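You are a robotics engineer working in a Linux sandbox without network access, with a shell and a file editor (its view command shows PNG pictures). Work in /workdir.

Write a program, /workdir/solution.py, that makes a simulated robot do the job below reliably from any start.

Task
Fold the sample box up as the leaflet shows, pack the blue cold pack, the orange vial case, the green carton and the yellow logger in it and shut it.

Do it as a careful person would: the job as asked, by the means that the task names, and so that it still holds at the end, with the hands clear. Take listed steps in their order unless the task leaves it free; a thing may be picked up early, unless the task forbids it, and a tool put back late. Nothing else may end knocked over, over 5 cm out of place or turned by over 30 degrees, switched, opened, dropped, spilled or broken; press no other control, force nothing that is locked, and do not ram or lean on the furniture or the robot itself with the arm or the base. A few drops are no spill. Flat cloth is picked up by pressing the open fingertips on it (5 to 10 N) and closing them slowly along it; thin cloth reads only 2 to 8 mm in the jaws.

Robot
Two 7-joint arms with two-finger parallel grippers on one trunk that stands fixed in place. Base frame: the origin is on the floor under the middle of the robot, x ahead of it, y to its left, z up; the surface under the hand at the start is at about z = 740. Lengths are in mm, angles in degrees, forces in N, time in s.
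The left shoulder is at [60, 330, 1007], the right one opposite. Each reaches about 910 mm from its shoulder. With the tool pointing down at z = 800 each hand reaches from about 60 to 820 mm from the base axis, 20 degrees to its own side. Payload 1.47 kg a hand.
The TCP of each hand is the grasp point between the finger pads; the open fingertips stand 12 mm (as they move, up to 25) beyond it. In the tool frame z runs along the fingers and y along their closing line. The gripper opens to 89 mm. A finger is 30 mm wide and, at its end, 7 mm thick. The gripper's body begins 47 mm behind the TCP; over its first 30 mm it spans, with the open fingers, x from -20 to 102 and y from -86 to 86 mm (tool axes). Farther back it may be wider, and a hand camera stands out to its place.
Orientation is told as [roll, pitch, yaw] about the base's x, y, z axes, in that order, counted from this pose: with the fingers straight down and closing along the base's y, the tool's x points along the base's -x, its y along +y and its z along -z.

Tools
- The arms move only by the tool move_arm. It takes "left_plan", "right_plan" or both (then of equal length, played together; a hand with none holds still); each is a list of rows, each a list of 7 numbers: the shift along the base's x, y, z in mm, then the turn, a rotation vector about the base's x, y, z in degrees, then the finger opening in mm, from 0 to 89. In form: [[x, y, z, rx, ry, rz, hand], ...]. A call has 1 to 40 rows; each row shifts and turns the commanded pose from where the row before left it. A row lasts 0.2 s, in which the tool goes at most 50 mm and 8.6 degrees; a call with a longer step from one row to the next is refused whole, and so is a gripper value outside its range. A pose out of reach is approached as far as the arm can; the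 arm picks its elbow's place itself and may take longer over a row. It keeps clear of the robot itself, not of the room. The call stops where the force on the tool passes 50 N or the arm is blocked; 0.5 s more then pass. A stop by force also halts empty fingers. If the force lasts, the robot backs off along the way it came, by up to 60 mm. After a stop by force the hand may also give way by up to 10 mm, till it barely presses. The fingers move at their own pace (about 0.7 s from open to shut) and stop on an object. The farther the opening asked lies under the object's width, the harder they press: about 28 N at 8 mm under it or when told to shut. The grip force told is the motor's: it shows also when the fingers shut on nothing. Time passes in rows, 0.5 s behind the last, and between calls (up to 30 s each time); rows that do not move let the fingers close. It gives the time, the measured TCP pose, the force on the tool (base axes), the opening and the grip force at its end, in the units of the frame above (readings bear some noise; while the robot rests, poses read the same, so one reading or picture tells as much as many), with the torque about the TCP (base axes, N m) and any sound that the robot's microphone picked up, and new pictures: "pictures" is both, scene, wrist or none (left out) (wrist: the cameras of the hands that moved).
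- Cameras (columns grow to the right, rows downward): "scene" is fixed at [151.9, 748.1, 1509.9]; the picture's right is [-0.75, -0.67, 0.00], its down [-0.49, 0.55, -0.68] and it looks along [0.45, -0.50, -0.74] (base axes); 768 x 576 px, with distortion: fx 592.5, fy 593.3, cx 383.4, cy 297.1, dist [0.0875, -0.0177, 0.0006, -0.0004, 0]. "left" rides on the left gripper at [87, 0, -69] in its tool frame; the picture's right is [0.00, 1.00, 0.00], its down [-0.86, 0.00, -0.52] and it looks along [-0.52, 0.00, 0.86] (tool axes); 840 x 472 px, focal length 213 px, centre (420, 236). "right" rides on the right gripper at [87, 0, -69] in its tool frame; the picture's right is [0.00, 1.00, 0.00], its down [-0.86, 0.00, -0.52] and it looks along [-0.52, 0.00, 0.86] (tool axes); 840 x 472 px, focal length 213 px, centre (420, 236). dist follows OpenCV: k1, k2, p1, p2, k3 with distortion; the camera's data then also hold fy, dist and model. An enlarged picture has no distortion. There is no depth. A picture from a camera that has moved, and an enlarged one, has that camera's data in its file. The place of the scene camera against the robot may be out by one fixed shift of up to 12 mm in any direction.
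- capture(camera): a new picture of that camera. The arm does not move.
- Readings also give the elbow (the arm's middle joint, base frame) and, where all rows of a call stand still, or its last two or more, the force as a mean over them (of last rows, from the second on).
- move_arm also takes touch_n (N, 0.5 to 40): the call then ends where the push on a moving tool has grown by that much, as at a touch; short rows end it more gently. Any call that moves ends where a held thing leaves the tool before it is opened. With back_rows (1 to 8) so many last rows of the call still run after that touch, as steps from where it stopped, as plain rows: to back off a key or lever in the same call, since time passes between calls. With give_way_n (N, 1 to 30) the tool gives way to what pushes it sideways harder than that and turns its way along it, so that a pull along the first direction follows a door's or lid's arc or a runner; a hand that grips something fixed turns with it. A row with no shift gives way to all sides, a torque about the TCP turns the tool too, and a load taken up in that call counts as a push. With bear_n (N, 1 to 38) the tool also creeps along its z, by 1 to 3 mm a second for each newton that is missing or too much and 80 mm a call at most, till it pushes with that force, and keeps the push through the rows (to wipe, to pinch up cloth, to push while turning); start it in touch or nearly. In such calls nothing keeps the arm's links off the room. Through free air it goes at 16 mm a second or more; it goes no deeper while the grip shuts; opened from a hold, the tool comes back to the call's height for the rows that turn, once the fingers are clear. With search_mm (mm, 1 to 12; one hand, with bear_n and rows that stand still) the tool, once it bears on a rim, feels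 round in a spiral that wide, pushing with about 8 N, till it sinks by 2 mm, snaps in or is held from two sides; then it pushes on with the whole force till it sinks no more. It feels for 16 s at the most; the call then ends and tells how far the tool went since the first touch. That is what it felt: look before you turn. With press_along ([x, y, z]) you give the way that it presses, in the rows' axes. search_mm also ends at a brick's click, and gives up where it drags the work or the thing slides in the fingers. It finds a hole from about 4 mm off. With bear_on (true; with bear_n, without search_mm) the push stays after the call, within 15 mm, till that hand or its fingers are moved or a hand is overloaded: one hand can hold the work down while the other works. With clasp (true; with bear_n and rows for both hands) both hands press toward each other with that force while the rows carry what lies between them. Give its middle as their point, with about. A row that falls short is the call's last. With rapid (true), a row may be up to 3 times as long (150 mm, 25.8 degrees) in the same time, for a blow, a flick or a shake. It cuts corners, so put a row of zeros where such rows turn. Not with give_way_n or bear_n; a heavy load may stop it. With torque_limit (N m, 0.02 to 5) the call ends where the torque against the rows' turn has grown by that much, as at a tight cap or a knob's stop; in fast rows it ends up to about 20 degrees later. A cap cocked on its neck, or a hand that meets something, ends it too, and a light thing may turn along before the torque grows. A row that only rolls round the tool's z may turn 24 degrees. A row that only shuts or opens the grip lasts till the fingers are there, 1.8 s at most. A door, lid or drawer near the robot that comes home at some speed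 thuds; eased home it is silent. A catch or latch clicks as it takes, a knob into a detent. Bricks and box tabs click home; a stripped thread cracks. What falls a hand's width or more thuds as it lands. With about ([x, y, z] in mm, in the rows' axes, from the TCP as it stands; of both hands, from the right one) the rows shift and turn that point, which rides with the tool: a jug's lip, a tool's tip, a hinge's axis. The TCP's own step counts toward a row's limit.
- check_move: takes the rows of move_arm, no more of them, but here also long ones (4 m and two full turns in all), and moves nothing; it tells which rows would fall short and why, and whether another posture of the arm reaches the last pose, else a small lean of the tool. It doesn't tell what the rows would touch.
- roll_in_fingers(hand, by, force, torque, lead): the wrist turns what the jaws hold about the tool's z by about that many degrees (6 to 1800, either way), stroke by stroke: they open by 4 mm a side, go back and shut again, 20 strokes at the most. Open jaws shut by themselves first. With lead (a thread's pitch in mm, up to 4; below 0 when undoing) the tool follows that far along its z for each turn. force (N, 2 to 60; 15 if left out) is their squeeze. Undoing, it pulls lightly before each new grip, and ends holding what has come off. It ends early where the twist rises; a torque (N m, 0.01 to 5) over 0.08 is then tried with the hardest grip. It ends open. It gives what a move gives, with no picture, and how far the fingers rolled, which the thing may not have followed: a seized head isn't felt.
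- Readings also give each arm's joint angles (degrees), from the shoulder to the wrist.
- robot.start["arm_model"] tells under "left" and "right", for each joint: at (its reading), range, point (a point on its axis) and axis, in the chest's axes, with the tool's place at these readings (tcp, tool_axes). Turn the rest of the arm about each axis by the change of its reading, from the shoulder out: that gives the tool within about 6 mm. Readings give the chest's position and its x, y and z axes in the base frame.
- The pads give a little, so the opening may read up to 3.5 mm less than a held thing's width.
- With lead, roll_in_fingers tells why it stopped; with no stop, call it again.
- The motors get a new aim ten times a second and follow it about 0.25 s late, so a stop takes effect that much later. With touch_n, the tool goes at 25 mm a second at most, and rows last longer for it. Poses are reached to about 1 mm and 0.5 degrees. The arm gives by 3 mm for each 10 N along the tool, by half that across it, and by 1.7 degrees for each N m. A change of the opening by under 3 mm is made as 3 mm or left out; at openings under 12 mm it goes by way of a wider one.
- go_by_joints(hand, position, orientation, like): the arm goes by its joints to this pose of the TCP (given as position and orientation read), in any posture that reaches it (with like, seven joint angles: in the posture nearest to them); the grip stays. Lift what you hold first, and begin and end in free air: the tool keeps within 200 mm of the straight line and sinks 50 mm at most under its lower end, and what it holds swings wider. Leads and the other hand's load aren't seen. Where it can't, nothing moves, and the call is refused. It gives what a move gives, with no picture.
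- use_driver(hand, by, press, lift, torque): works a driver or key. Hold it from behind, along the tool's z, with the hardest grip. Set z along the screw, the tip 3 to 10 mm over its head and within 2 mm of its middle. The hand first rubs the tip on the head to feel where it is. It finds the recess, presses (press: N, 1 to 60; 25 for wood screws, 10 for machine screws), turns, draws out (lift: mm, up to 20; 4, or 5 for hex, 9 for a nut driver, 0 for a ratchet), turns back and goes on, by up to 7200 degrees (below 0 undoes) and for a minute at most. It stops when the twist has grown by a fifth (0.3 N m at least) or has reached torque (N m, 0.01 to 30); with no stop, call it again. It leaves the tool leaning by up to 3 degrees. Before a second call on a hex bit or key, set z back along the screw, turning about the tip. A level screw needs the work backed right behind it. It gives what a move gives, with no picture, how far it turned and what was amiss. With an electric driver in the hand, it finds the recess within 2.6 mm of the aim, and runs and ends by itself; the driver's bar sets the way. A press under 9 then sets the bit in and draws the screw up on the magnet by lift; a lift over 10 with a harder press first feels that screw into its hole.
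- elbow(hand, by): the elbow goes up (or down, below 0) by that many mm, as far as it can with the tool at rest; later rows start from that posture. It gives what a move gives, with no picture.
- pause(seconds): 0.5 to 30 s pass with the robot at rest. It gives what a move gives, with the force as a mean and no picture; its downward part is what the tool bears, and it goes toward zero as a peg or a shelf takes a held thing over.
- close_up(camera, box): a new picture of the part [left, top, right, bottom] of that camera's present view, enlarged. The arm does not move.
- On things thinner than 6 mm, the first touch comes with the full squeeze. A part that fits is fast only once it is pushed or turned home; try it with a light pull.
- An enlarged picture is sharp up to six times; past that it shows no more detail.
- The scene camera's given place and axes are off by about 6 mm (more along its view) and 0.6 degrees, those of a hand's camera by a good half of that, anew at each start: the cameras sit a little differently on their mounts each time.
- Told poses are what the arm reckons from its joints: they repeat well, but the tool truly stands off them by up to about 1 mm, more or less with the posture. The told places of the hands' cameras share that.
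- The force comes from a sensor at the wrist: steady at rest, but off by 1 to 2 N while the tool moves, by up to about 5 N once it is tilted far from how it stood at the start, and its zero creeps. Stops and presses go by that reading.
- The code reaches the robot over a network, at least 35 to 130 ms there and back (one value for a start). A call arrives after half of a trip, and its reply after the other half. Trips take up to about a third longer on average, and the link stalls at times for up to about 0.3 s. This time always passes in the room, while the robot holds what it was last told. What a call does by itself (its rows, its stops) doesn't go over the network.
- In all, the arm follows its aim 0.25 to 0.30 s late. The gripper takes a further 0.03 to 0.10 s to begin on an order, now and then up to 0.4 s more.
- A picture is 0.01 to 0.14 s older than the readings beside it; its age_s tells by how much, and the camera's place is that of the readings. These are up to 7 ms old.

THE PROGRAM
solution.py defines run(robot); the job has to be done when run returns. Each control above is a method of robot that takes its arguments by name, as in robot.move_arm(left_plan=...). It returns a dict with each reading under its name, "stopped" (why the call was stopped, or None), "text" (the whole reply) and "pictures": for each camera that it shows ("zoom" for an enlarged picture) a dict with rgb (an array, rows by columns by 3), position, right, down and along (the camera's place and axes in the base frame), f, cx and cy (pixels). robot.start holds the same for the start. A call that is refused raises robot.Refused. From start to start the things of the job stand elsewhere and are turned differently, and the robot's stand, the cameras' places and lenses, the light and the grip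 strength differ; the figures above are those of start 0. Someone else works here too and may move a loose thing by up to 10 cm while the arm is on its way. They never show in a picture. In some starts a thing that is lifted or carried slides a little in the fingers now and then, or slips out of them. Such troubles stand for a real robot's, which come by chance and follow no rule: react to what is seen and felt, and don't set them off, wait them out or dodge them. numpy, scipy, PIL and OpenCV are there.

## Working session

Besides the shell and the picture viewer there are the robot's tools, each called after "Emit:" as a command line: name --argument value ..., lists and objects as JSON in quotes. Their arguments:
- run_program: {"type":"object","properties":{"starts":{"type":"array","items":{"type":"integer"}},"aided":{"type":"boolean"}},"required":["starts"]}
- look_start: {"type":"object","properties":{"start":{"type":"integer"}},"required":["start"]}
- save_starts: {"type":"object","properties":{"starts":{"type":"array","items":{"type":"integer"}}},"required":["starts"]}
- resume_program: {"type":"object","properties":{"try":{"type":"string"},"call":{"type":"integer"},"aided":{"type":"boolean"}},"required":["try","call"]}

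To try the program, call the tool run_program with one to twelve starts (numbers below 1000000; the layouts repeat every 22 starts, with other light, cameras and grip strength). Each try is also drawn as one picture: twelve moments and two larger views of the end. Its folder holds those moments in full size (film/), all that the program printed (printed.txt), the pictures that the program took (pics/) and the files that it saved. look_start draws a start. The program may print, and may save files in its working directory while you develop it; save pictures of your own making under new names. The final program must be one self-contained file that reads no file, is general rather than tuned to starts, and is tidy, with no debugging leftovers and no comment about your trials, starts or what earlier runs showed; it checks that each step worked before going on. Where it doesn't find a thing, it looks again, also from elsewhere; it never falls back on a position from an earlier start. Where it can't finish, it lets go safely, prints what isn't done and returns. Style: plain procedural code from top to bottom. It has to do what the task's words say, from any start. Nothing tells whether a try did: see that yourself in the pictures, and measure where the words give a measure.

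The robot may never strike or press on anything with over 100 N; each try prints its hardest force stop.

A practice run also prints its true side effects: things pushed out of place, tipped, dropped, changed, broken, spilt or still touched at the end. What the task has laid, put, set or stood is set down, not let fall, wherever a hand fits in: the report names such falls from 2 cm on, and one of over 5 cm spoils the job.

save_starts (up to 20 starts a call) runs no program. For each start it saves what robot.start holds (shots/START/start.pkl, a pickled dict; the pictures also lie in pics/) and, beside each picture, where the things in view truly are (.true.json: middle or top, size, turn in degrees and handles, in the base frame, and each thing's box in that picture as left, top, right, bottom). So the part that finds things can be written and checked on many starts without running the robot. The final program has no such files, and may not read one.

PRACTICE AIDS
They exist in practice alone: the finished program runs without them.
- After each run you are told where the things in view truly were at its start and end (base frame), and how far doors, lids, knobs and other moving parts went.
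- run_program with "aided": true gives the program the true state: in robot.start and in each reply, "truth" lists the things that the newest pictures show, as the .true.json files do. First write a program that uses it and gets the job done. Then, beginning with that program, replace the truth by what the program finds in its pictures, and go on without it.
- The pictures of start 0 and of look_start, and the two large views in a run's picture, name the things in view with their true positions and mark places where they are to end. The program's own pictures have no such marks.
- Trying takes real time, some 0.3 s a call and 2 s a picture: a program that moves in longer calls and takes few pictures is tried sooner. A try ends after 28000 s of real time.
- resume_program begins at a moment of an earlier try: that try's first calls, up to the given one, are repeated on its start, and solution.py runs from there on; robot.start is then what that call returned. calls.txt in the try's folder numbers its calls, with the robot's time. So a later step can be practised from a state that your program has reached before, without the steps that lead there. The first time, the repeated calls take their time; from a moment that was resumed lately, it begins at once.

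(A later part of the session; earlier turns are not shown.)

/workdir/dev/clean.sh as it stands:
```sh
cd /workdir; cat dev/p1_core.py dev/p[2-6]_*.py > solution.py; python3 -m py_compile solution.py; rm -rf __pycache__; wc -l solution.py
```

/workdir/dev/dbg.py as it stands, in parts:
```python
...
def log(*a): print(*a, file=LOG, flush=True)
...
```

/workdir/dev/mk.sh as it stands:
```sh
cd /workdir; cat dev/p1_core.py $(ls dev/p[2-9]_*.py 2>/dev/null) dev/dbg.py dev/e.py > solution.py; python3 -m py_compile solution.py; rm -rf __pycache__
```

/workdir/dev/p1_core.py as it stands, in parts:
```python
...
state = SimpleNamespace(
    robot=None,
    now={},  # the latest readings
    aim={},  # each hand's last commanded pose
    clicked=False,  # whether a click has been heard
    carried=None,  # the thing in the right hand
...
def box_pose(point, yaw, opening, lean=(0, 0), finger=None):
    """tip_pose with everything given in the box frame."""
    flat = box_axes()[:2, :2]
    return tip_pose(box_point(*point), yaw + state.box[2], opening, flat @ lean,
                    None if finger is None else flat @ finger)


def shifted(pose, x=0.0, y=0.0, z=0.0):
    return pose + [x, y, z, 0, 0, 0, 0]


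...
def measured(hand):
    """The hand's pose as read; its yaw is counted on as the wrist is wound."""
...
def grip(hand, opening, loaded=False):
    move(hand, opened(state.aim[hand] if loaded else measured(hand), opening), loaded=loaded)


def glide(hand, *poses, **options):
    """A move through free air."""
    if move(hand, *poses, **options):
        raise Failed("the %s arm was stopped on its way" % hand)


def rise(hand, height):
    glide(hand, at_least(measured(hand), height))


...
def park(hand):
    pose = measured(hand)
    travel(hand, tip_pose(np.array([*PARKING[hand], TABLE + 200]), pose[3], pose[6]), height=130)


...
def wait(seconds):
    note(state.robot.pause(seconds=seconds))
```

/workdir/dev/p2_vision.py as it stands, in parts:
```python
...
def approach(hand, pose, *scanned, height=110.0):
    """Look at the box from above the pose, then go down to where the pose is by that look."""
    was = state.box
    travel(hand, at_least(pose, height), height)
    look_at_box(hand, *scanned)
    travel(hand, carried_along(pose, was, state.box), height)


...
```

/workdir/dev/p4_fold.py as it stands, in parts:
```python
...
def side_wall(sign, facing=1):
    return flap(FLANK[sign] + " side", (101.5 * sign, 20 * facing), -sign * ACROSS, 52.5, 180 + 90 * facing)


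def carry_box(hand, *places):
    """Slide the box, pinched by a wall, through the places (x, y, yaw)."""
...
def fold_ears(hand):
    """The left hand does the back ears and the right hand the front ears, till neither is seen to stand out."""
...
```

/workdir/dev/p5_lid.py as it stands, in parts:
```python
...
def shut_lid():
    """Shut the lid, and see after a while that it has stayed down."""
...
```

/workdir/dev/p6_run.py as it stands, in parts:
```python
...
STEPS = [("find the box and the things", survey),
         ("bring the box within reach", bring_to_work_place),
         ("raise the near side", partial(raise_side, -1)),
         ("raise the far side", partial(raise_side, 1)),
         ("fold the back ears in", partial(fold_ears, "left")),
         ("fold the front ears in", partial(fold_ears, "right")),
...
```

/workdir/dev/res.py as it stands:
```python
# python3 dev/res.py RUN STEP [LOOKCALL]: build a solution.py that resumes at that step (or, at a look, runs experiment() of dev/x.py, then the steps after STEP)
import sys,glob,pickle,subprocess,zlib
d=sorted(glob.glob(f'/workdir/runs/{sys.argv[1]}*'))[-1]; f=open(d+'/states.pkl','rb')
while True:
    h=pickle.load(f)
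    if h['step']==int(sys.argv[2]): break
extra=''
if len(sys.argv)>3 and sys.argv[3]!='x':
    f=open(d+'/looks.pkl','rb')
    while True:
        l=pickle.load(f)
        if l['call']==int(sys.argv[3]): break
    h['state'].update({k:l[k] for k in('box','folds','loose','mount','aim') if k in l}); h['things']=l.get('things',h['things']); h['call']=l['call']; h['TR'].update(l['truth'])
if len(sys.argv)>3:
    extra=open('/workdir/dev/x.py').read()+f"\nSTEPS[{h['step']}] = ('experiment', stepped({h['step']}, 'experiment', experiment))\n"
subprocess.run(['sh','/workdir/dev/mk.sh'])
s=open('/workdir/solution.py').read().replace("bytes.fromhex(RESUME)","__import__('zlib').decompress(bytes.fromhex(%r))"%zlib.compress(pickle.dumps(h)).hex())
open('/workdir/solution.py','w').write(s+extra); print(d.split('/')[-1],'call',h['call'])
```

Emit:
resume_program --try "093_start30" --call 47 --aided true

```text
start 30: the program ran to its end; ended at 100 s after 2 calls; force stops 0; side effects: sendout is still touched; sendout left side is still touched; picture: runs/097_start30/film.png
truly, at the start (base frame, mm): sample box middle [478.0, 212.0, 741.0], turned 36.0 degrees; blue cold pack middle [482.0, -88.0, 750.0], turned 39.0 degrees; sample box inside top [477.0, 214.0, 743.0], turned 36.0 degrees; orange vial case middle [522.0, -257.0, 751.0], turned -25.0 degrees; green carton middle [400.0, -224.0, 751.0], turned 0.0 degrees; yellow logger middle [579.0, -121.0, 749.0], turned -95.0 degrees; sample box left side middle [375.0, 137.0, 741.0], turned to 0.0 degrees (shut 90.0, open 0.0); sample box front wall middle [542.0, 125.0, 741.0], turned to -0.0 degrees (shut 90.0, open 0.0); sample box left front ear middle [438.0, 50.0, 741.0], turned to -0.0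 degrees (shut 90.0, open 0.0); sample box back wall middle [415.0, 300.0, 741.0], turned to -0.0 degrees (shut 90.0, open 0.0); sample box left back ear middle [311.0, 224.0, 741.0], turned to 0.0 degrees (shut 90.0, open 0.0); sample box wall top middle [560.0, 101.0, 741.0], turned to -0.0 degrees (shut 90.0, open 0.0); sample box inner wall middle [577.0, 77.0, 741.0], turned to -0.0 degrees (shut 90.0, open 0.0); sample box right side middle [582.0, 288.0, 741.0], turned to 0.0 degrees (shut 90.0, open 0.0); sample box right front ear middle [645.0, 201.0, 741.0], turned to -0.0 degrees (shut 90.0, open 0.0); sample box right back ear middle [519.0, 375.0, 741.0], turned to 0.0 degrees (shut 90.0, open 0.0)
truly, at the end (base frame, mm): sample box middle [547.0, 238.0, 741.0], turned 1.0 degrees; blue cold pack middle [482.0, -88.0, 750.0], turned 39.0 degrees; sample box inside top [547.0, 240.0, 743.0], turned 1.0 degrees; orange vial case middle [522.0, -257.0, 751.0], turned -25.0 degrees; green carton middle [400.0, -224.0, 751.0], turned 0.0 degrees; sample box left side middle [468.0, 237.0, 755.0], turned to 150.2 degrees (shut 90.0, open 0.0); sample box front wall middle [548.0, 130.0, 742.0], turned to 0.0 degrees (shut 90.0, open 0.0); sample box wall top middle [548.0, 100.0, 742.0], turned to -0.0 degrees (shut 90.0, open 0.0); sample box left back ear middle [458.0, 339.0, 770.0], turned to -38.4 degrees (shut 90.0, open 0.0); sample box left front ear middle [460.0, 136.0, 770.0], turned to -38.5 degrees (shut 90.0, open 0.0); sample box inner wall middle [548.0, 71.0, 742.0], turned to -0.0 degrees (shut 90.0, open 0.0); sample box back wall middle [545.0, 347.0, 742.0], turned to 0.0 degrees (shut 90.0, open 0.0); sample box right front ear middle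 [676.0, 132.0, 742.0], turned to 0.2 degrees (shut 90.0, open 0.0); sample box right side middle [675.0, 240.0, 742.0], turned to 0.3 degrees (shut 90.0, open 0.0); sample box lid middle [544.0, 450.0, 742.0], turned to -0.0 degrees (shut 90.0, open 0.0); sample box right back ear middle [673.0, 347.0, 742.0], turned to 0.1 degrees (shut 90.0, open 0.0)
truly, parts that move: sample box left side turns from 90 (shut) to 0 (open) degrees: 0 at the start, 0 to 150.2 on the way, 150.2 at the end; sample box front wall turns from 90 (shut) to 0 (open) degrees: -0 at the start, -0 to 0.1 on the way, 0 at the end; sample box left front ear turns from 90 (shut) to 0 (open) degrees: -0 at the start, -38.5 to -0 on the way, -38.5 at the end; sample box back wall turns from 90 (shut) to 0 (open) degrees: -0 at the start, -0 to -0 on the way, 0 at the end; sample box left back ear turns from 90 (shut) to 0 (open) degrees: 0 at the start, -38.4 to 0 on the way, -38.4 at the end; sample box wall top turns from 90 (shut) to 0 (open) degrees: -0 at the start, -0 to -0 on the way, -0 at the end; sample box inner wall turns from 90 (shut) to 0 (open) degrees: -0 at the start, -0 to -0 on the way, -0 at the end; sample box right side turns from 90 (shut) to 0 (open) degrees: 0 at the start, 0 to 0.3 on the way, 0.3 at the end
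The box is folded, packed and shut.
```

```bash
cd /workdir && cat runs/097_start30/log.txt | cut -c1-300
```

```text
L[-69.2  20.7  21.5] F[-12.4   2.9  17. ] R[  1.4 -50.2   9.1] F[-6.1 -4.3 32.5] NbE-37 NfE-38 NS150 ([547.0, 238.0, 741.0], 0)
#58 t100 == 2 box[546.9 236.8   1. ] 
```

```bash
cd /workdir
cat > dev/x.py <<'EOF'
_tuck = tuck_lid_in; DONE = []
def tuck_lid_in():
    if DONE: return _tuck()
    DONE.append(1)
    glide("left", *map(straddle_pose, np.linspace(146, 160, 6)), still=2)
    wait(5)
    glide("left", *map(straddle_pose, np.linspace(160, 146, 6)), still=2)
    down = measured("left")
    glide("left", shifted(down, y=4, z=10), shifted(down, y=44, z=140), step=15)
    park("left")
def experiment():
    shut_lid()
EOF
python3 dev/res.py 088_start7 13 x
```

```text
088_start7 call 317
```

Emit:
resume_program --try "088_start7" --call 317 --aided true

```text
start 7: the program ran to its end; ended at 761 s after 48 calls; force stops 0; side effects: none; picture: runs/098_start7/film.png
truly, at the start (base frame, mm): sample box middle [563.0, 126.0, 741.0], turned 142.0 degrees; blue cold pack middle [679.0, -302.0, 750.0], turned 102.0 degrees; sample box inside top [562.0, 124.0, 743.0], turned 142.0 degrees; orange vial case middle [547.0, -218.0, 751.0], turned 65.0 degrees; green carton middle [697.0, -182.0, 751.0], turned -150.0 degrees; yellow logger middle [490.0, -370.0, 749.0], turned 8.0 degrees; sample box right back ear middle [396.0, 119.0, 741.0], turned to 0.0 degrees (shut 90.0, open 0.0); sample box right lid wing middle [339.0, 28.0, 741.0], turned to 0.0 degrees (shut 90.0, open 0.0); sample box back wall middle [497.0, 40.0, 741.0], turned to -0.0 degrees (shut 90.0, open 0.0); sample box lid middle [434.0,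 -41.0, 741.0], turned to -0.0 degrees (shut 90.0, open 0.0); sample box lid flap middle [373.0, -119.0, 741.0], turned to 0.0 degrees (shut 90.0, open 0.0); sample box right side middle [461.0, 204.0, 741.0], turned to 0.0 degrees (shut 90.0, open 0.0); sample box left lid wing middle [524.0, -116.0, 741.0], turned to 0.0 degrees (shut 90.0, open 0.0); sample box left back ear middle [598.0, -38.0, 741.0], turned to 0.0 degrees (shut 90.0, open 0.0); sample box right front ear middle [527.0, 289.0, 741.0], turned to -0.0 degrees (shut 90.0, open 0.0); sample box left side middle [664.0, 47.0, 741.0], turned to 0.0 degrees (shut 90.0, open 0.0)
truly, at the end (base frame, mm): sample box middle [524.0, 97.0, 741.0], turned 1.0 degrees; blue cold pack middle [483.0, 128.0, 753.0], turned -178.0 degrees; sample box inside top [524.0, 99.0, 743.0], turned 1.0 degrees; orange vial case middle [566.0, 72.0, 754.0], turned 1.0 degrees; green carton middle [481.0, 67.0, 754.0], turned -179.0 degrees; yellow logger middle [567.0, 134.0, 752.0], turned 91.0 degrees; sample box wall top middle [526.0, 19.0, 794.0], turned to 92.9 degrees (shut 90.0, open 0.0); sample box left front ear middle [454.0, 17.0, 768.0], turned to 89.6 degrees (shut 90.0, open 0.0); sample box front wall middle [526.0, 15.0, 768.0], turned to 89.5 degrees (shut 90.0, open 0.0); sample box inner wall middle [526.0, 23.0, 768.0], turned to 86.3 degrees (shut 90.0, open 0.0); sample box lid flap middle [526.0, 27.0, 771.0], turned to 86.9 degrees (shut 90.0, open 0.0); sample box right front ear middle [598.0, 20.0, 768.0], turned to 89.6 degrees (shut 90.0, open 0.0); sample box lid middle [524.0, 104.0, 794.0], turned to 92.8 degrees (shut 90.0, open 0.0); sample box left lid wing middle [430.0, 99.0,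 774.0], turned to 98.8 degrees (shut 90.0, open 0.0); sample box left side middle [423.0, 95.0, 768.0], turned to 90.1 degrees (shut 90.0, open 0.0); sample box right lid wing middle [619.0, 103.0, 773.0], turned to 95.8 degrees (shut 90.0, open 0.0)
truly, parts that move: sample box right back ear turns from 90 (shut) to 0 (open) degrees: 0 at the start, -47.2 to 158.4 on the way, 89.5 at the end; sample box right lid wing turns from 90 (shut) to 0 (open) degrees: 0 at the start, 0 to 166.6 on the way, 95.8 at the end; sample box back wall turns from 90 (shut) to 0 (open) degrees: -0 at the start, -0.5 to 90.5 on the way, 87.7 at the end; sample box lid turns from 90 (shut) to 0 (open) degrees: -0 at the start, -0.4 to 92.8 on the way, 92.8 at the end; sample box lid flap turns from 90 (shut) to 0 (open) degrees: 0 at the start, 0 to 110.2 on the way, 86.9 at the end; sample box right side turns from 90 (shut) to 0 (open) degrees: 0 at the start, 0 to 151.7 on the way, 90 at the end; sample box left lid wing turns from 90 (shut) to 0 (open) degrees: 0 at the start, 0 to 166 on the way, 98.8 at the end; sample box left back ear turns from 90 (shut) to 0 (open) degrees: 0 at the start, -49 to 158.7 on the way, 89.5 at the end
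The box is folded, packed and shut.
```

```bash
cd /workdir && cat runs/098_start7/log.txt | cut -c1-220
```

```text
  look#319 r ok n389/443 a[0 0] err[0.4 0.1 0.1] b32/32 FW98 flap59/62 NW101
  look#326 r ok n370/487 a[0 0] err[ 0.8  0.2 -0.2] b88/90 FW95/96 flap66/62 lid36/36 NW117/99
  look#335 r BAD n51/73 a[   0 3754] err[-13.6 146.9   9. ] b94 FW100/96 flap62/62 lid59 NW102
  look#336 r ok n237/287 a[0 0] err[-1.4 -1.1  0.4] b44 FW101/96 flap61/62 lid42 NW100
FAILED shut_lid:1416 < experiment:1662 the lid keeps springing open
  look#344 r ok n275/320 a[0 0] err[-1.3 -0.9  0.4] b45 FW88/96 flap61/62 lid41 NW97
#345 t688 RECOVERED box[522.7 101.1   0.4] {'b': 45, 'FW': 88, 'flap': 61, 'lid': 41, 'NW': 97} b49 f90 inner86 NbE91 NfE90 NW99 NS90 lid38 flap62 FbE91 FfE90 FW96 FS90  top93
  look#352 r ok n226/289 a[ 0 30] err[-0.9  0.2  0.4] b90/90 FW88/96 flap59/62 lid70/69 NW91/99
    STOP 356 stopped in row 3 (left hand): the held thing left the tool; the commanded pose is now the measured one
  look#364 r ok n386/429 a[0 0] err[-1.1 -0.7  0.2] b89 FW86/96 flap65/87 lid106/93 NW97/99
#365 t761 == 13 box[522.9  96.3   1.3] b88 f90 inner86 NbE90 NfE90 NW99 NS90 lid93 flap87 FbE90 FfE90 FW96 FS90  top93
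```

```bash
cd /workdir && cat > dev/x.py <<'EOF'
DONE = []
def experiment():
    if not DONE:
        DONE.append(1)
        park('right')
        part = side_wall(-1)
        was = state.box.copy()
        approach("left", box_pose((*part.crease, 30), part.yaw, 64))
        grip("left", 0)
        carry_box("left", was + [-30, -65, -17])
        glide("left", box_pose((*(part.crease - 22 * part.inward), 30), part.yaw, 64), step=6, still=2)
        rise("left", 130)
        state.box = was
        log('INJECTED')
    fold_ears('left')
    del STEPS[4:]
EOF
python3 dev/res.py 088_start62 4 x
```

```text
088_start62 call 67
```

Emit:
resume_program --try "088_start62" --call 67 --aided true

```text
start 62: the program ran to its end; ended at 396 s after 134 calls; force stops 0; side effects: none; picture: runs/099_start62/film.png
truly, at the start (base frame, mm): sample box middle [639.0, 51.0, 741.0], turned 29.0 degrees; blue cold pack middle [565.0, -183.0, 750.0], turned -19.0 degrees; sample box inside top [638.0, 53.0, 743.0], turned 29.0 degrees; orange vial case middle [515.0, -317.0, 751.0], turned -120.0 degrees; green carton middle [734.0, -221.0, 751.0], turned 93.0 degrees; yellow logger middle [616.0, -257.0, 749.0], turned 88.0 degrees; sample box left back ear middle [475.0, 83.0, 741.0], turned to 0.0 degrees (shut 90.0, open 0.0); sample box left lid wing middle [432.0, 182.0, 741.0], turned to 0.0 degrees (shut 90.0, open 0.0); sample box left side middle [527.0, -11.0, 741.0], turned to 0.0 degrees (shut 90.0, open 0.0); sample box back wall middle [586.0, 146.0, 741.0], turned to -0.0 degrees (shut 90.0, open 0.0); sample box lid middle [536.0, 236.0, 741.0], turned to 0.0 degrees (shut 90.0, open 0.0); sample box left front ear middle [579.0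, -105.0, 741.0], turned to -0.0 degrees (shut 90.0, open 0.0); sample box lid flap middle [489.0, 322.0, 741.0], turned to 0.0 degrees (shut 90.0, open 0.0); sample box right back ear middle [699.0, 208.0, 741.0], turned to 0.0 degrees (shut 90.0, open 0.0); sample box front wall middle [691.0, -43.0, 741.0], turned to -0.0 degrees (shut 90.0, open 0.0); sample box right lid wing middle [637.0, 296.0, 741.0], turned to 0.0 degrees (shut 90.0, open 0.0)
truly, at the end (base frame, mm): sample box middle [533.0, 234.0, 742.0], turned 0.0 degrees; blue cold pack middle [565.0, -183.0, 750.0], turned -19.0 degrees; sample box inside top [533.0, 235.0, 743.0], turned 0.0 degrees; orange vial case middle [515.0, -317.0, 751.0], turned -120.0 degrees; green carton middle [734.0, -221.0, 751.0], turned 93.0 degrees; yellow logger middle [616.0, -257.0, 749.0], turned 88.0 degrees; sample box wall top middle [532.0, 155.0, 794.0], turned to 91.7 degrees (shut 90.0, open 0.0); sample box inner wall middle [532.0, 159.0, 768.0], turned to 87.6 degrees (shut 90.0, open 0.0); sample box front wall middle [532.0, 152.0, 768.0], turned to 89.5 degrees (shut 90.0, open 0.0); sample box right front ear middle [605.0, 155.0, 768.0], turned to 89.6 degrees (shut 90.0, open 0.0); sample box left front ear middle [460.0, 156.0, 768.0], turned to 89.6 degrees (shut 90.0, open 0.0); sample box right side middle [635.0, 233.0, 768.0], turned to 89.4 degrees (shut 90.0, open 0.0); sample box left side middle [431.0, 234.0, 768.0], turned to 90.1 degrees (shut 90.0, open 0.0); sample box right back ear middle [606.0, 311.0, 768.0], turned to 90.8 degrees (shut 90.0, open 0.0); sample box left back ear middle [461.0, 312.0, 768.0], turned to 90.8 degrees (shut 90.0, open 0.0); sample box back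 wall middle [533.0, 342.0, 742.0], turned to 0.2 degrees (shut 90.0, open 0.0)
truly, parts that move: sample box left back ear turns from 90 (shut) to 0 (open) degrees: 0 at the start, -67.1 to 158.3 on the way, 90.8 at the end; sample box left lid wing turns from 90 (shut) to 0 (open) degrees: 0 at the start, 0 to 0 on the way, 0 at the end; sample box left side turns from 90 (shut) to 0 (open) degrees: 0 at the start, 0 to 157.4 on the way, 90.1 at the end; sample box back wall turns from 90 (shut) to 0 (open) degrees: -0 at the start, -0.1 to 1.4 on the way, 0.2 at the end; sample box lid turns from 90 (shut) to 0 (open) degrees: 0 at the start, 0 to 0 on the way, -0 at the end; sample box left front ear turns from 90 (shut) to 0 (open) degrees: -0 at the start, -67.1 to 158 on the way, 89.6 at the end; sample box lid flap turns from 90 (shut) to 0 (open) degrees: 0 at the start, 0 to 0 on the way, -0 at the end; sample box right back ear turns from 90 (shut) to 0 (open) degrees: 0 at the start, -27.9 to 158.4 on the way, 90.8 at the end
The box is folded, packed and shut.
```

```bash
cd /workdir && cat runs/099_start62/log.txt | grep -v "held thing\|FAR" | cut -c1-220
```

```text
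  look#70 l ok n334/349 a[0 0] err[-0.9 -0.7 -0.3] FbE-13 FfE-14 FS88/87 NbE-37/-37 NfE-36/-37 NS93/94
INJECTED
  look#77 r ok n282/311 a[26  0] err[ 3.1 -2.7  0.2] FbE-12/-13 FfE-12/-13 FS89/87 NbE-38/-37 NfE-37/-37 NS91/90
FAILED look_at_box:523 < approach:533 < hold:959 < hold_blank:1143 < fold_ears:1178 < experiment:1665 the box does not stay in its place
  look#85 l ok n302/309 a[0 0] err[ 0.9 -0.8 -0.3] FbE-13/-13 FfE-14/-13 FS88/87 NbE-38/-37 NfE-37/-37 NS91/90
#86 t186 RECOVERED box[510.9 172.2 -16.4] {'FbE': -13, 'FfE': -14, 'FS': 88, 'NbE': -38, 'NfE': -37, 'NS': 91} NbE-37 NfE-37 NS90 FbE-13 FfE-13 FS87
  look#88 l ok n304/348 a[0 0] err[-0.6 -0.5 -0.3] FbE-13/-13 FfE-15 FS88/87 NbE-37/-37 NfE-35/-37 NS90/90
  look#95 l ok n289/302 a[0 0] err[ 0.2 -0.1 -0.3] FbE-12/-13 FfE-13/-13 FS89/87 NbE-37/-37 NfE-36/-37 NS91/90
  look#97 r ok n330/362 a[0 0] err[ 1.8 -2.9  0. ] FbE-14/-13 FfE-10/-13 FS90/87 NbE-38/-37 NfE-37/-37 NS91/90
#100 t207 hold  r tip[ -0.3 -50.8   8.1] F[-7.3 -6.8 28.4] g0 NbE-37 NfE-37 NS90 FbE-13 FfE-13 FS87
  look#102 l ok n254/273 a[0 0] err[ 0.7  0.2 -0.2] FbE-12/-13 FfE-14/-13 FS89/87 NbE-37/-37 NfE-37/-37 NS91/90
  look#109 l ok n243/276 a[0 0] err[-0.2  1.2 -0.2] FbE90/91 FfE-14/-13 FS86/85 NbE-38/-37 NfE-38/-37 NS91/90
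  look#116 l ok n232/268 a[0 0] err[-0.   1.4 -0.2] FbE89/91 FfE-14/-13 FS86/85 NbE90/91 NfE-38/-37 NS90/89
#116 t239 == 4 box[527.  233.4  -0.2] 
  look#119 l ok n273/313 a[0 0] err[ 0.1  0.6 -0.4] FfE-13/-13 FS86/85 NfE-37/-37 NS90/89
#122 t251 hold  l tip[ 1.3 58.2  4.7] F[-12.2  -1.4  34.9] g0 NbE91 NfE-37 NS89 FbE91 FfE-13 FS85
  look#124 r ok n240/259 a[0 0] err[ 1.5 -2.  -0.2] FfE-13/-13 FS85/85 NfE-37 NS90/89
  look#131 r ok n228/247 a[0 0] err[ 1.3 -2.2  0.2] FfE90/90 FS87/86 NfE-36 NS90/89
  look#138 r ok n195/217 a[0 0] err[ 1.6 -1.6 -0.2] FfE89/90 FS87/86 NfE90/91 NS89/89
#138 t286 == 5 box[532.6 230.4  -0.2] NbE91 NfE91 NS89 FbE91 FfE90 FS86
  look#140 r ok n175/215 a[0 0] err[ 1.7 -0.7  0.2] FS86/86 NS90/89
    pry0 f #143 out106.6 z3.0 push1.7 up-3.8 ['-0']
    pry0 f #144 out103.9 z3.3 push2.1 up-3.9 ['-0']
  look#149 r ok n172/214 a[0 0] err[ 1.2 -0.3  0.1] FS86/86 NS89/89
    pry1 f #152 out110.6 z0.5 push6.1 up-5.0 ['-0']
    pry1 f #156 out63.2 z66.4 push-0.3 up-0.1 ['0']
  look#159 r ok n159/213 a[0 0] err[ 1.7 -0.8  0.1] FS86/86 f4/0 NS90/89
    pry2 f #162 out109.6 z0.5 push6.0 up-6.0 ['-0']
    pry2 f #166 out65.0 z64.5 push3.5 up-0.9 ['23']
#169 t339 push_up f r tip[ -0.1 -64.9  99.9] F[-0.9 -1.4  0. ] g30 f75 inner11 NbE91 NfE91 NS89 FbE91 FfE90 FS86  top26
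  look#173 r ok n185/236 a[0 0] err[ 1.9 -1.3  0.3] FS86/86 f41/42 NS90/89  top21/15
#173 t352 == 6 box[535.9 233.7   0.3] 
#188 t376 roll_inner_wall f r tip[  0.7 -77.7   8.5] F[ 0.1 -0.   0. ] g22 f90 inner100 NbE91 NfE90 NS90 FbE91 FfE90 FS89  top79
    SOUND 190 heard: click, click
  look#201 r ok n330/373 a[0 0] err[ 2.2 -1.5  0.2] 
#201 t396 == 7 box[535.2 232.5  -0.2] 
```

```bash
cd /workdir
mkdir -p dev/bak14 && cp dev/p*.py dev/bak14/ && sh dev/clean.sh && awk 'length>120' solution.py; python3 tmp/lint.py; grep -n "truth\|open(\|pickle\|log(" solution.py | head; tail -22 solution.py; ls runs | sed 's/.*_start//' | sort -n | uniq | tr '\n' ' '; ls shots | tr '\n' ' '
```

```text
1497 solution.py
unused run
stretch shadows {'hand'}
within_reach shadows {'hand'}
measured shadows {'hand'}
force shadows {'hand'}
move shadows {'hand'}
touch shadows {'hand'}
grip shadows {'hand'}
glide shadows {'hand'}
rise shadows {'hand'}
travel shadows {'hand'}
park shadows {'hand'}
unfold_arm shadows {'hand'}
take_view shadows {'hand'}
see_box shadows {'hand'}
look_at_box shadows {'hand'}
approach shadows {'hand'}
views_from shadows {'hand'}
survey shadows {'hand'}
holder shadows {'hand'}
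hold shadows {'hand'}
presses shadows {'hand'}
pry shadows {'hand'}
push_up shadows {'hand'}
set_fold shadows {'hand'}
carry_box shadows {'hand'}
hold_blank shadows {'hand'}
sweep_ear shadows {'hand'}
fold_ears shadows {'hand'}
let_go shadows {'hand'}
find_box_again shadows {'hand'}
recover shadows {'hand'}
run shadows {'hand'}
276:    Each colour tells from log(red / green) and log(blue / green) which pixels may show it; a second one is for glare.
326:    red, blue, lit = np.log(rgb[..., 0] / rgb[..., 1]), np.log(rgb[..., 2] / rgb[..., 1]), rgb.max(axis=2) > 45
         ("shut the lid", shut_lid)]


def run(robot):
    state.robot = robot
    note(robot.start)
    for hand in SIDE:
        state.aim[hand] = measured(hand)
    for number, (_, step) in enumerate(STEPS):
        for attempt in range(4):
            try:
                if attempt:
                    recover()
                step()
                break
            except (Failed, robot.Refused) as mishap:
                trouble = mishap
        else:
            let_go()
            print("Stopped: %s. Not done: %s." % (trouble, "; ".join(name for name, _ in STEPS[number:])))
            return
    print("The box is folded, packed and shut.")
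0 1 2 4 5 7 9 11 12 17 20 21 25 26 28 30 32 34 35 46 55 58 59 60 62 63 68 77 81 82 88 89 91 92 93 94 95 96 97 98 99 100 101 102 103 104 105 106 107 110 111 112 117 118 119 120 121 122 123 124 125 126 127 128 129 132 133 134 135 136 137 138 139 159 161 0 1 10 11 12 13 14 15 16 17 18 19 2 22 23 24 25 3 4 5 6 7 8 9 
```

Emit:
run_program --starts '[220,221,222,223,224,225,226,227,228,229,230]' --aided false

```text
start 220: the program ran to its end; ended at 387 s after 201 calls; force stops 0; side effects: none; picture: runs/100_start220/film.png
truly, at the start (base frame, mm): sample box middle [604.0, 249.0, 741.0], turned 14.0 degrees; blue cold pack middle [544.0, -255.0, 750.0], turned 129.0 degrees; sample box inside top [603.0, 251.0, 743.0], turned 14.0 degrees; orange vial case middle [453.0, -21.0, 751.0], turned 39.0 degrees; green carton middle [608.0, -47.0, 751.0], turned -112.0 degrees; yellow logger middle [711.0, 16.0, 749.0], turned 68.0 degrees; sample box left back ear middle [453.0, 322.0, 741.0], turned to 0.0 degrees (shut 90.0, open 0.0); sample box left side middle [479.0, 218.0, 741.0], turned to 0.0 degrees (shut 90.0, open 0.0); sample box left lid wing middle [437.0, 428.0, 741.0], turned to 0.0 degrees (shut 90.0, open 0.0); sample box back wall middle [577.0, 354.0, 741.0], turned to -0.0 degrees (shut 90.0, open 0.0); sample box left front ear middle [506.0, 113.0, 741.0], turned to -0.0 degrees (shut 90.0, open 0.0); sample box lid middle [552.0, 454.0, 741.0], turned to 0.0 degrees (shut 90.0, open 0.0); sample box front wall middle [630.0, 144.0, 741.0], turned to -0.0 degrees (shut 90.0, open 0.0); sample box wall top middle [637.0, 115.0, 741.0], turned to -0.0 degrees (shut 90.0, open 0.0); sample box right back ear middle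 [701.0, 385.0, 741.0], turned to 0.0 degrees (shut 90.0, open 0.0); sample box lid flap middle [528.0, 549.0, 741.0], turned to 0.0 degrees (shut 90.0, open 0.0)
truly, at the end (base frame, mm): sample box middle [551.0, 237.0, 742.0], turned 1.0 degrees; blue cold pack middle [544.0, -255.0, 750.0], turned 129.0 degrees; sample box inside top [551.0, 239.0, 743.0], turned 1.0 degrees; orange vial case middle [452.0, -64.0, 751.0], turned 39.0 degrees; green carton middle [608.0, -47.0, 751.0], turned -112.0 degrees; yellow logger middle [696.0, -80.0, 749.0], turned 79.0 degrees; sample box right front ear middle [672.0, 138.0, 768.0], turned to -35.6 degrees (shut 90.0, open 0.0); sample box right back ear middle [622.0, 316.0, 768.0], turned to 91.5 degrees (shut 90.0, open 0.0); sample box left back ear middle [477.0, 313.0, 769.0], turned to 92.0 degrees (shut 90.0, open 0.0); sample box right side middle [653.0, 239.0, 768.0], turned to 90.2 degrees (shut 90.0, open 0.0); sample box back wall middle [549.0, 346.0, 742.0], turned to -0.0 degrees (shut 90.0, open 0.0); sample box left side middle [449.0, 235.0, 768.0], turned to 88.9 degrees (shut 90.0, open 0.0); sample box lid middle [547.0, 449.0, 741.0], turned to 0.0 degrees (shut 90.0, open 0.0); sample box front wall middle [553.0, 129.0, 742.0], turned to 0.0 degrees (shut 90.0, open 0.0); sample box wall top middle [554.0, 99.0, 742.0], turned to 0.0 degrees (shut 90.0, open 0.0); leaflet middle [920.0, 277.0, 873.0], turned -86.0 degrees
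truly, parts that move: sample box left back ear turns from 90 (shut) to 0 (open) degrees: 0 at the start, -58.9 to 160.3 on the way, 92 at the end; sample box left side turns from 90 (shut) to 0 (open) degrees: 0 at the start, 0 to 154.8 on the way, 88.9 at the end; sample box left lid wing turns from 90 (shut) to 0 (open) degrees: 0 at the start, 0 to 0 on the way, 0 at the end; sample box back wall turns from 90 (shut) to 0 (open) degrees: -0 at the start, -0 to -0 on the way, -0 at the end; sample box left front ear turns from 90 (shut) to 0 (open) degrees: -0 at the start, -58.9 to -0 on the way, -31.8 at the end; sample box lid turns from 90 (shut) to 0 (open) degrees: 0 at the start, 0 to 0 on the way, 0 at the end; sample box front wall turns from 90 (shut) to 0 (open) degrees: -0 at the start, -0 to 0.1 on the way, 0 at the end; sample box wall top turns from 90 (shut) to 0 (open) degrees: -0 at the start, -0 to -0 on the way, 0 at the end
Stopped: the right arm was stopped on its way. Not done: fold the front ears in; raise the front wall; lock the inner wall; fold the lid's near wing; fold the lid's far wing; fold the lid's flap; raise the back wall; pack the things; shut the lid.

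start 221: the program ran to its end; ended at 689 s after 340 calls; force stops 0; side effects: none; picture: runs/100_start221/film.png
truly, at the start (base frame, mm): sample box middle [634.0, 112.0, 741.0], turned 21.0 degrees; blue cold pack middle [660.0, -181.0, 750.0], turned 108.0 degrees; sample box inside top [633.0, 114.0, 743.0], turned 21.0 degrees; orange vial case middle [542.0, -132.0, 751.0], turned -21.0 degrees; green carton middle [480.0, -244.0, 751.0], turned -81.0 degrees; yellow logger middle [550.0, -244.0, 749.0], turned 167.0 degrees; sample box left back ear middle [476.0, 168.0, 741.0], turned to 0.0 degrees (shut 90.0, open 0.0); sample box left side middle [514.0, 67.0, 741.0], turned to 0.0 degrees (shut 90.0, open 0.0); sample box left lid wing middle [449.0, 272.0, 741.0], turned to 0.0 degrees (shut 90.0, open 0.0); sample box left front ear middle [552.0, -33.0, 741.0], turned to -0.0 degrees (shut 90.0, open 0.0); sample box back wall middle [596.0, 214.0, 741.0], turned to -0.0 degrees (shut 90.0, open 0.0); sample box inner wall middle [693.0, -44.0, 741.0], turned to -0.0 degrees (shut 90.0, open 0.0); sample box wall top middle [682.0, -17.0, 741.0], turned to -0.0 degrees (shut 90.0, open 0.0); sample box lid middle [560.0, 310.0, 741.0], turned to 0.0 degrees (shut 90.0, open 0.0); sample box front wall middle [672.0, 11.0, 741.0], turned to -0.0 degrees (shut 90.0, open 0.0)
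truly, at the end (base frame, mm): sample box middle [524.0, 100.0, 741.0], turned 0.0 degrees; blue cold pack middle [483.0, 130.0, 753.0], turned -180.0 degrees; sample box inside top [524.0, 102.0, 743.0], turned 0.0 degrees; sample box wall top middle [524.0, 21.0, 794.0], turned to 92.7 degrees (shut 90.0, open 0.0); sample box front wall middle [524.0, 18.0, 768.0], turned to 89.5 degrees (shut 90.0, open 0.0); sample box inner wall middle [524.0, 25.0, 768.0], turned to 86.6 degrees (shut 90.0, open 0.0); sample box lid flap middle [524.0, 30.0, 772.0], turned to 87.2 degrees (shut 90.0, open 0.0); sample box lid middle [524.0, 107.0, 794.0], turned to 92.5 degrees (shut 90.0, open 0.0); sample box left lid wing middle [430.0, 103.0, 774.0], turned to 99.0 degrees (shut 90.0, open 0.0); sample box left side middle [422.0, 99.0, 768.0], turned to 90.0 degrees (shut 90.0, open 0.0); sample box right lid wing middle [619.0, 104.0, 774.0], turned to 95.1 degrees (shut 90.0, open 0.0); sample box right side middle [625.0, 100.0, 768.0], turned to 90.0 degrees (shut 90.0, open 0.0); sample box left back ear middle [451.0, 178.0, 768.0], turned to 89.5 degrees (shut 90.0, open 0.0); sample box back wall middle [523.0, 183.0, 768.0], turned to 87.6 degrees (shut 90.0, open 0.0); sample box right back ear middle [596.0, 179.0, 768.0], turned to 89.5 degrees (shut 90.0, open 0.0)
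truly, parts that move: sample box left back ear turns from 90 (shut) to 0 (open) degrees: 0 at the start, -67.1 to 159 on the way, 89.5 at the end; sample box left side turns from 90 (shut) to 0 (open) degrees: 0 at the start, 0 to 157.4 on the way, 90 at the end; sample box left lid wing turns from 90 (shut) to 0 (open) degrees: 0 at the start, 0 to 166.2 on the way, 99 at the end; sample box left front ear turns from 90 (shut) to 0 (open) degrees: -0 at the start, -67.2 to 159.3 on the way, 89.6 at the end; sample box back wall turns from 90 (shut) to 0 (open) degrees: -0 at the start, -0.4 to 90.5 on the way, 87.6 at the end; sample box inner wall turns from 90 (shut) to 0 (open) degrees: -0 at the start, -0 to 109 on the way, 86.6 at the end; sample box wall top turns from 90 (shut) to 0 (open) degrees: -0 at the start, -0 to 98.3 on the way, 92.7 at the end; sample box lid turns from 90 (shut) to 0 (open) degrees: 0 at the start, -0.3 to 92.5 on the way, 92.5 at the end
The box is folded, packed and shut.

start 222: the program ran to its end; ended at 340 s after 166 calls; force stops 0; side effects: none; picture: runs/100_start222/film.png
truly, at the start (base frame, mm): sample box middle [575.0, 99.0, 741.0], turned 14.0 degrees; blue cold pack middle [610.0, -240.0, 750.0], turned -127.0 degrees; sample box inside top [575.0, 101.0, 743.0], turned 14.0 degrees; orange vial case middle [466.0, -117.0, 751.0], turned 153.0 degrees; green carton middle [722.0, -162.0, 751.0], turned -172.0 degrees; yellow logger middle [777.0, -251.0, 749.0], turned -8.0 degrees; sample box left back ear middle [425.0, 173.0, 741.0], turned to 0.0 degrees (shut 90.0, open 0.0); sample box left side middle [451.0, 69.0, 741.0], turned to 0.0 degrees (shut 90.0, open 0.0);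 sample box back wall middle [550.0, 204.0, 741.0], turned to -0.0 degrees (shut 90.0, open 0.0); sample box left lid wing middle [410.0, 280.0, 741.0], turned to 0.0 degrees (shut 90.0, open 0.0); sample box left front ear middle [477.0, -36.0, 741.0], turned to -0.0 degrees (shut 90.0, open 0.0); sample box lid middle [525.0, 304.0, 741.0], turned to -0.0 degrees (shut 90.0, open 0.0); sample box front wall middle [601.0, -6.0, 741.0], turned to -0.0 degrees (shut 90.0, open 0.0); sample box wall top middle [609.0, -35.0, 741.0], turned to -0.0 degrees (shut 90.0, open 0.0); sample box inner wall middle [616.0, -63.0, 741.0], turned to -0.0 degrees (shut 90.0, open 0.0); sample box right back ear middle [674.0, 234.0, 741.0], turned to 0.0 degrees (shut 90.0, open 0.0)
truly, at the end (base frame, mm): sample box middle [550.0, 237.0, 742.0], turned 0.0 degrees; blue cold pack middle [610.0, -240.0, 750.0], turned -127.0 degrees; sample box inside top [550.0, 239.0, 743.0], turned 0.0 degrees; orange vial case middle [466.0, -117.0, 751.0], turned 153.0 degrees; green carton middle [722.0, -162.0, 751.0], turned -172.0 degrees; yellow logger middle [735.0, -260.0, 749.0], turned -15.0 degrees; sample box right front ear middle [671.0, 137.0, 768.0], turned to -38.5 degrees (shut 90.0, open 0.0); sample box right back ear middle [623.0, 315.0, 769.0], turned to 92.0 degrees (shut 90.0, open 0.0); sample box left back ear middle [477.0, 314.0, 768.0], turned to 91.0 degrees (shut 90.0, open 0.0); sample box back wall middle [550.0, 345.0, 742.0], turned to 0.0 degrees (shut 90.0, open 0.0); sample box right side middle [652.0, 238.0, 768.0], turned to 88.8 degrees (shut 90.0, open 0.0); sample box left side middle [448.0, 236.0, 768.0], turned to 89.0 degrees (shut 90.0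, open 0.0); leaflet middle [925.0, 175.0, 873.0], turned -81.0 degrees; sample box lid middle [549.0, 448.0, 742.0], turned to -0.0 degrees (shut 90.0, open 0.0); sample box front wall middle [551.0, 129.0, 742.0], turned to 0.0 degrees (shut 90.0, open 0.0); sample box wall top middle [551.0, 99.0, 742.0], turned to 0.0 degrees (shut 90.0, open 0.0)
truly, parts that move: sample box left back ear turns from 90 (shut) to 0 (open) degrees: 0 at the start, -66 to 158.1 on the way, 91 at the end; sample box left side turns from 90 (shut) to 0 (open) degrees: 0 at the start, 0 to 157 on the way, 89 at the end; sample box back wall turns from 90 (shut) to 0 (open) degrees: -0 at the start, -0 to -0 on the way, 0 at the end; sample box left lid wing turns from 90 (shut) to 0 (open) degrees: 0 at the start, 0 to 0 on the way, 0 at the end; sample box left front ear turns from 90 (shut) to 0 (open) degrees: -0 at the start, -66 to -0 on the way, -36.4 at the end; sample box lid turns from 90 (shut) to 0 (open) degrees: -0 at the start, -0 to -0 on the way, -0 at the end; sample box front wall turns from 90 (shut) to 0 (open) degrees: -0 at the start, -0 to -0 on the way, 0 at the end; sample box wall top turns from 90 (shut) to 0 (open) degrees: -0 at the start, -0 to -0 on the way, 0 at the end
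Stopped: the right arm was stopped on its way. Not done: fold the front ears in; raise the front wall; lock the inner wall; fold the lid's near wing; fold the lid's far wing; fold the lid's flap; raise the back wall; pack the things; shut the lid.

start 223: the program ran to its end; ended at 716 s after 347 calls; force stops 0; side effects: none; picture: runs/100_start223/film.png
truly, at the start (base frame, mm): sample box middle [503.0, 209.0, 741.0], turned 8.0 degrees; blue cold pack middle [540.0, -72.0, 750.0], turned -56.0 degrees; sample box inside top [503.0, 210.0, 743.0], turned 8.0 degrees; orange vial case middle [736.0, -145.0, 751.0], turned 52.0 degrees; green carton middle [419.0, -120.0, 751.0], turned 38.0 degrees; yellow logger middle [466.0, -248.0, 749.0], turned 24.0 degrees; sample box back wall middle [487.0, 316.0, 741.0], turned to -0.0 degrees (shut 90.0, open 0.0); sample box left back ear middle [360.0, 296.0, 741.0], turned to 0.0 degrees (shut 90.0, open 0.0); sample box left side middle [376.0, 190.0, 741.0], turned to 0.0 degrees (shut 90.0, open 0.0); sample box right back ear middle [614.0, 334.0, 741.0], turned to 0.0 degrees (shut 90.0, open 0.0); sample box lid middle [472.0, 418.0, 741.0], turned to 0.0 degrees (shut 90.0, open 0.0); sample box right side middle [630.0, 228.0, 741.0], turned to 0.0 degrees (shut 90.0, open 0.0); sample box front wall middle [519.0, 102.0, 741.0], turned to -0.0 degrees (shut 90.0, open 0.0); sample box left lid wing middle [355.0, 404.0, 741.0], turned to 0.0 degrees (shut 90.0, open 0.0); sample box right lid wing middle [587.0, 438.0, 741.0], turned to 0.0 degrees (shut 90.0, open 0.0); sample box wall top middle [523.0, 72.0, 741.0], turned to -0.0 degrees (shut 90.0, open 0.0)
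truly, at the end (base frame, mm): sample box middle [524.0, 100.0, 741.0], turned -1.0 degrees; sample box inside top [524.0, 102.0, 743.0], turned -1.0 degrees; orange vial case middle [566.0, 75.0, 754.0], turned -1.0 degrees; sample box wall top middle [522.0, 22.0, 794.0], turned to 92.9 degrees (shut 90.0, open 0.0); sample box front wall middle [522.0, 19.0, 768.0], turned to 89.5 degrees (shut 90.0, open 0.0); sample box inner wall middle [522.0, 26.0, 768.0], turned to 86.4 degrees (shut 90.0, open 0.0); sample box lid flap middle [522.0, 30.0, 768.0], turned to 86.1 degrees (shut 90.0, open 0.0); sample box lid middle [524.0, 107.0, 792.0], turned to 93.7 degrees (shut 90.0, open 0.0); sample box left lid wing middle [431.0, 107.0, 772.0], turned to 100.2 degrees (shut 90.0, open 0.0); sample box left side middle [423.0, 103.0, 768.0], turned to 90.5 degrees (shut 90.0, open 0.0); sample box right lid wing middle [619.0, 102.0, 772.0], turned to 94.0 degrees (shut 90.0, open 0.0); sample box right side middle [625.0, 98.0, 768.0], turned to 90.2 degrees (shut 90.0, open 0.0); sample box left back ear middle [454.0, 180.0, 768.0], turned to 90.1 degrees (shut 90.0, open 0.0); sample box back wall middle [526.0, 183.0, 768.0], turned to 87.8 degrees (shut 90.0, open 0.0); sample box right back ear middle [598.0, 177.0, 768.0], turned to 90.5 degrees (shut 90.0, open 0.0)
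truly, parts that move: sample box back wall turns from 90 (shut) to 0 (open) degrees: -0 at the start, -0.5 to 90.5 on the way, 87.8 at the end; sample box left back ear turns from 90 (shut) to 0 (open) degrees: 0 at the start, -66.7 to 157.9 on the way, 90.1 at the end; sample box left side turns from 90 (shut) to 0 (open) degrees: 0 at the start, 0 to 157.3 on the way, 90.5 at the end; sample box right back ear turns from 90 (shut) to 0 (open) degrees: 0 at the start, -60.4 to 158.9 on the way, 90.5 at the end; sample box lid turns from 90 (shut) to 0 (open) degrees: 0 at the start, -0.1 to 93.7 on the way, 93.7 at the end; sample box right side turns from 90 (shut) to 0 (open) degrees: 0 at the start, 0 to 155.6 on the way, 90.2 at the end; sample box front wall turns from 90 (shut) to 0 (open) degrees: -0 at the start, -0 to 90.6 on the way, 89.5 at the end; sample box left lid wing turns from 90 (shut) to 0 (open) degrees: 0 at the start, 0 to 168.2 on the way, 100.2 at the end
The box is folded, packed and shut.

start 224: the program ran to its end; ended at 728 s after 367 calls; force stops 0; side effects: none; picture: runs/100_start224/film.png
truly, at the start (base frame, mm): sample box middle [542.0, 142.0, 741.0], turned -6.0 degrees; blue cold pack middle [798.0, -50.0, 750.0], turned 144.0 degrees; sample box inside top [542.0, 144.0, 743.0], turned -6.0 degrees; orange vial case middle [607.0, -126.0, 751.0], turned -82.0 degrees; green carton middle [440.0, -171.0, 751.0], turned 140.0 degrees; yellow logger middle [495.0, -304.0, 749.0], turned -1.0 degrees; sample box left side middle [414.0, 154.0, 741.0], turned to 0.0 degrees (shut 90.0, open 0.0); sample box front wall middle [531.0, 34.0, 741.0], turned to -0.0 degrees (shut 90.0, open 0.0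); sample box left front ear middle [404.0, 47.0, 741.0], turned to -0.0 degrees (shut 90.0, open 0.0); sample box wall top middle [528.0, 4.0, 741.0], turned to -0.0 degrees (shut 90.0, open 0.0); sample box back wall middle [552.0, 250.0, 741.0], turned to -0.0 degrees (shut 90.0, open 0.0); sample box left back ear middle [425.0, 261.0, 741.0], turned to 0.0 degrees (shut 90.0, open 0.0); sample box inner wall middle [525.0, -25.0, 741.0], turned to -0.0 degrees (shut 90.0, open 0.0); sample box right side middle [669.0, 130.0, 741.0], turned to 0.0 degrees (shut 90.0, open 0.0); sample box right front ear middle [659.0, 22.0, 741.0], turned to -0.0 degrees (shut 90.0, open 0.0); sample box right back ear middle [679.0, 237.0, 741.0], turned to 0.0 degrees (shut 90.0, open 0.0)
truly, at the end (base frame, mm): sample box middle [523.0, 97.0, 741.0], turned -1.0 degrees; blue cold pack middle [483.0, 129.0, 753.0], turned 179.0 degrees; sample box inside top [523.0, 99.0, 743.0], turned -1.0 degrees; orange vial case middle [564.0, 70.0, 754.0], turned 179.0 degrees; green carton middle [480.0, 67.0, 754.0], turned 179.0 degrees; sample box wall top middle [522.0, 18.0, 794.0], turned to 92.9 degrees (shut 90.0, open 0.0); sample box front wall middle [522.0, 15.0, 768.0], turned to 89.5 degrees (shut 90.0, open 0.0); sample box inner wall middle [522.0, 22.0, 768.0], turned to 86.3 degrees (shut 90.0, open 0.0); sample box lid flap middle [522.0, 27.0, 771.0], turned to 86.8 degrees (shut 90.0, open 0.0); sample box lid middle [523.0, 104.0, 794.0], turned to 92.9 degrees (shut 90.0, open 0.0); sample box left lid wing middle [429.0, 102.0, 773.0], turned to 99.3 degrees (shut 90.0, open 0.0); sample box left side middle [421.0, 98.0, 768.0], turned to 89.9 degrees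 (shut 90.0, open 0.0); sample box right lid wing middle [618.0, 99.0, 773.0], turned to 95.1 degrees (shut 90.0, open 0.0); sample box right side middle [624.0, 95.0, 768.0], turned to 90.2 degrees (shut 90.0, open 0.0); sample box left back ear middle [452.0, 176.0, 768.0], turned to 89.5 degrees (shut 90.0, open 0.0); sample box back wall middle [524.0, 180.0, 768.0], turned to 87.7 degrees (shut 90.0, open 0.0)
truly, parts that move: sample box left side turns from 90 (shut) to 0 (open) degrees: 0 at the start, 0 to 157.1 on the way, 89.9 at the end; sample box front wall turns from 90 (shut) to 0 (open) degrees: -0 at the start, -0 to 90.6 on the way, 89.5 at the end; sample box left front ear turns from 90 (shut) to 0 (open) degrees: -0 at the start, -66.3 to 158.8 on the way, 89.6 at the end; sample box wall top turns from 90 (shut) to 0 (open) degrees: -0 at the start, -0 to 98.3 on the way, 92.9 at the end; sample box back wall turns from 90 (shut) to 0 (open) degrees: -0 at the start, -0.1 to 90.5 on the way, 87.7 at the end; sample box left back ear turns from 90 (shut) to 0 (open) degrees: 0 at the start, -66.3 to 158 on the way, 89.5 at the end; sample box inner wall turns from 90 (shut) to 0 (open) degrees: -0 at the start, -0 to 109.1 on the way, 86.3 at the end; sample box right side turns from 90 (shut) to 0 (open) degrees: 0 at the start, 0 to 157.8 on the way, 90.2 at the end
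The box is folded, packed and shut.

start 225: the program ran to its end; ended at 719 s after 353 calls; force stops 0; side effects: none; picture: runs/100_start225/film.png
truly, at the start (base frame, mm): sample box middle [613.0, 224.0, 741.0], turned 36.0 degrees; blue cold pack middle [447.0, 39.0, 750.0], turned -171.0 degrees; sample box inside top [612.0, 226.0, 743.0], turned 36.0 degrees; orange vial case middle [512.0, -199.0, 751.0], turned -123.0 degrees; green carton middle [469.0, -68.0, 751.0], turned -95.0 degrees; yellow logger middle [583.0, -95.0, 749.0], turned -79.0 degrees; sample box left back ear middle [446.0, 236.0, 741.0], turned to 0.0 degrees (shut 90.0, open 0.0); sample box left side middle [510.0, 149.0, 741.0], turned to 0.0 degrees (shut 90.0, open 0.0); sample box back wall middle [549.0, 312.0, 741.0], turned to -0.0 degrees (shut 90.0, open 0.0); sample box left lid wing middle [392.0, 329.0, 741.0], turned to 0.0 degrees (shut 90.0, open 0.0); sample box lid middle [489.0, 395.0, 741.0], turned to 0.0 degrees (shut 90.0, open 0.0); sample box left front ear middle [573.0, 62.0, 741.0], turned to -0.0 degrees (shut 90.0, open 0.0); sample box front wall middle [677.0, 137.0, 741.0], turned to -0.0 degrees (shut 90.0, open 0.0); sample box right back ear middle [653.0, 387.0, 741.0], turned to 0.0 degrees (shut 90.0, open 0.0); sample box wall top middle [695.0, 113.0, 741.0], turned to -0.0 degrees (shut 90.0, open 0.0); sample box right side middle [717.0, 300.0, 741.0], turned to 0.0 degrees (shut 90.0, open 0.0)
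truly, at the end (base frame, mm): sample box middle [523.0, 101.0, 741.0], turned 0.0 degrees; blue cold pack middle [481.0, 132.0, 753.0], turned 180.0 degrees; sample box inside top [522.0, 103.0, 743.0], turned 0.0 degrees; sample box wall top middle [523.0, 22.0, 794.0], turned to 92.5 degrees (shut 90.0, open 0.0); sample box front wall middle [523.0, 19.0, 768.0], turned to 89.5 degrees (shut 90.0, open 0.0); sample box inner wall middle [523.0, 26.0, 768.0], turned to 86.7 degrees (shut 90.0, open 0.0); sample box lid flap middle [523.0, 31.0, 769.0], turned to 86.1 degrees (shut 90.0, open 0.0); sample box right front ear middle [595.0, 23.0, 768.0], turned to 89.6 degrees (shut 90.0, open 0.0); sample box lid middle [522.0, 108.0, 793.0], turned to 93.6 degrees (shut 90.0, open 0.0); sample box left lid wing middle [429.0, 104.0, 772.0], turned to 99.4 degrees (shut 90.0, open 0.0); sample box left side middle [421.0, 100.0, 768.0], turned to 90.2 degrees (shut 90.0, open 0.0); sample box right lid wing middle [617.0, 106.0, 772.0], turned to 96.9 degrees (shut 90.0, open 0.0); sample box right side middle [624.0, 102.0, 768.0], turned to 90.0 degrees (shut 90.0, open 0.0); sample box left back ear middle [450.0, 179.0, 768.0], turned to 89.5 degrees (shut 90.0, open 0.0); sample box back wall middle [522.0, 184.0, 768.0], turned to 87.7 degrees (shut 90.0, open 0.0); sample box right back ear middle [594.0, 180.0, 768.0], turned to 89.5 degrees (shut 90.0, open 0.0)
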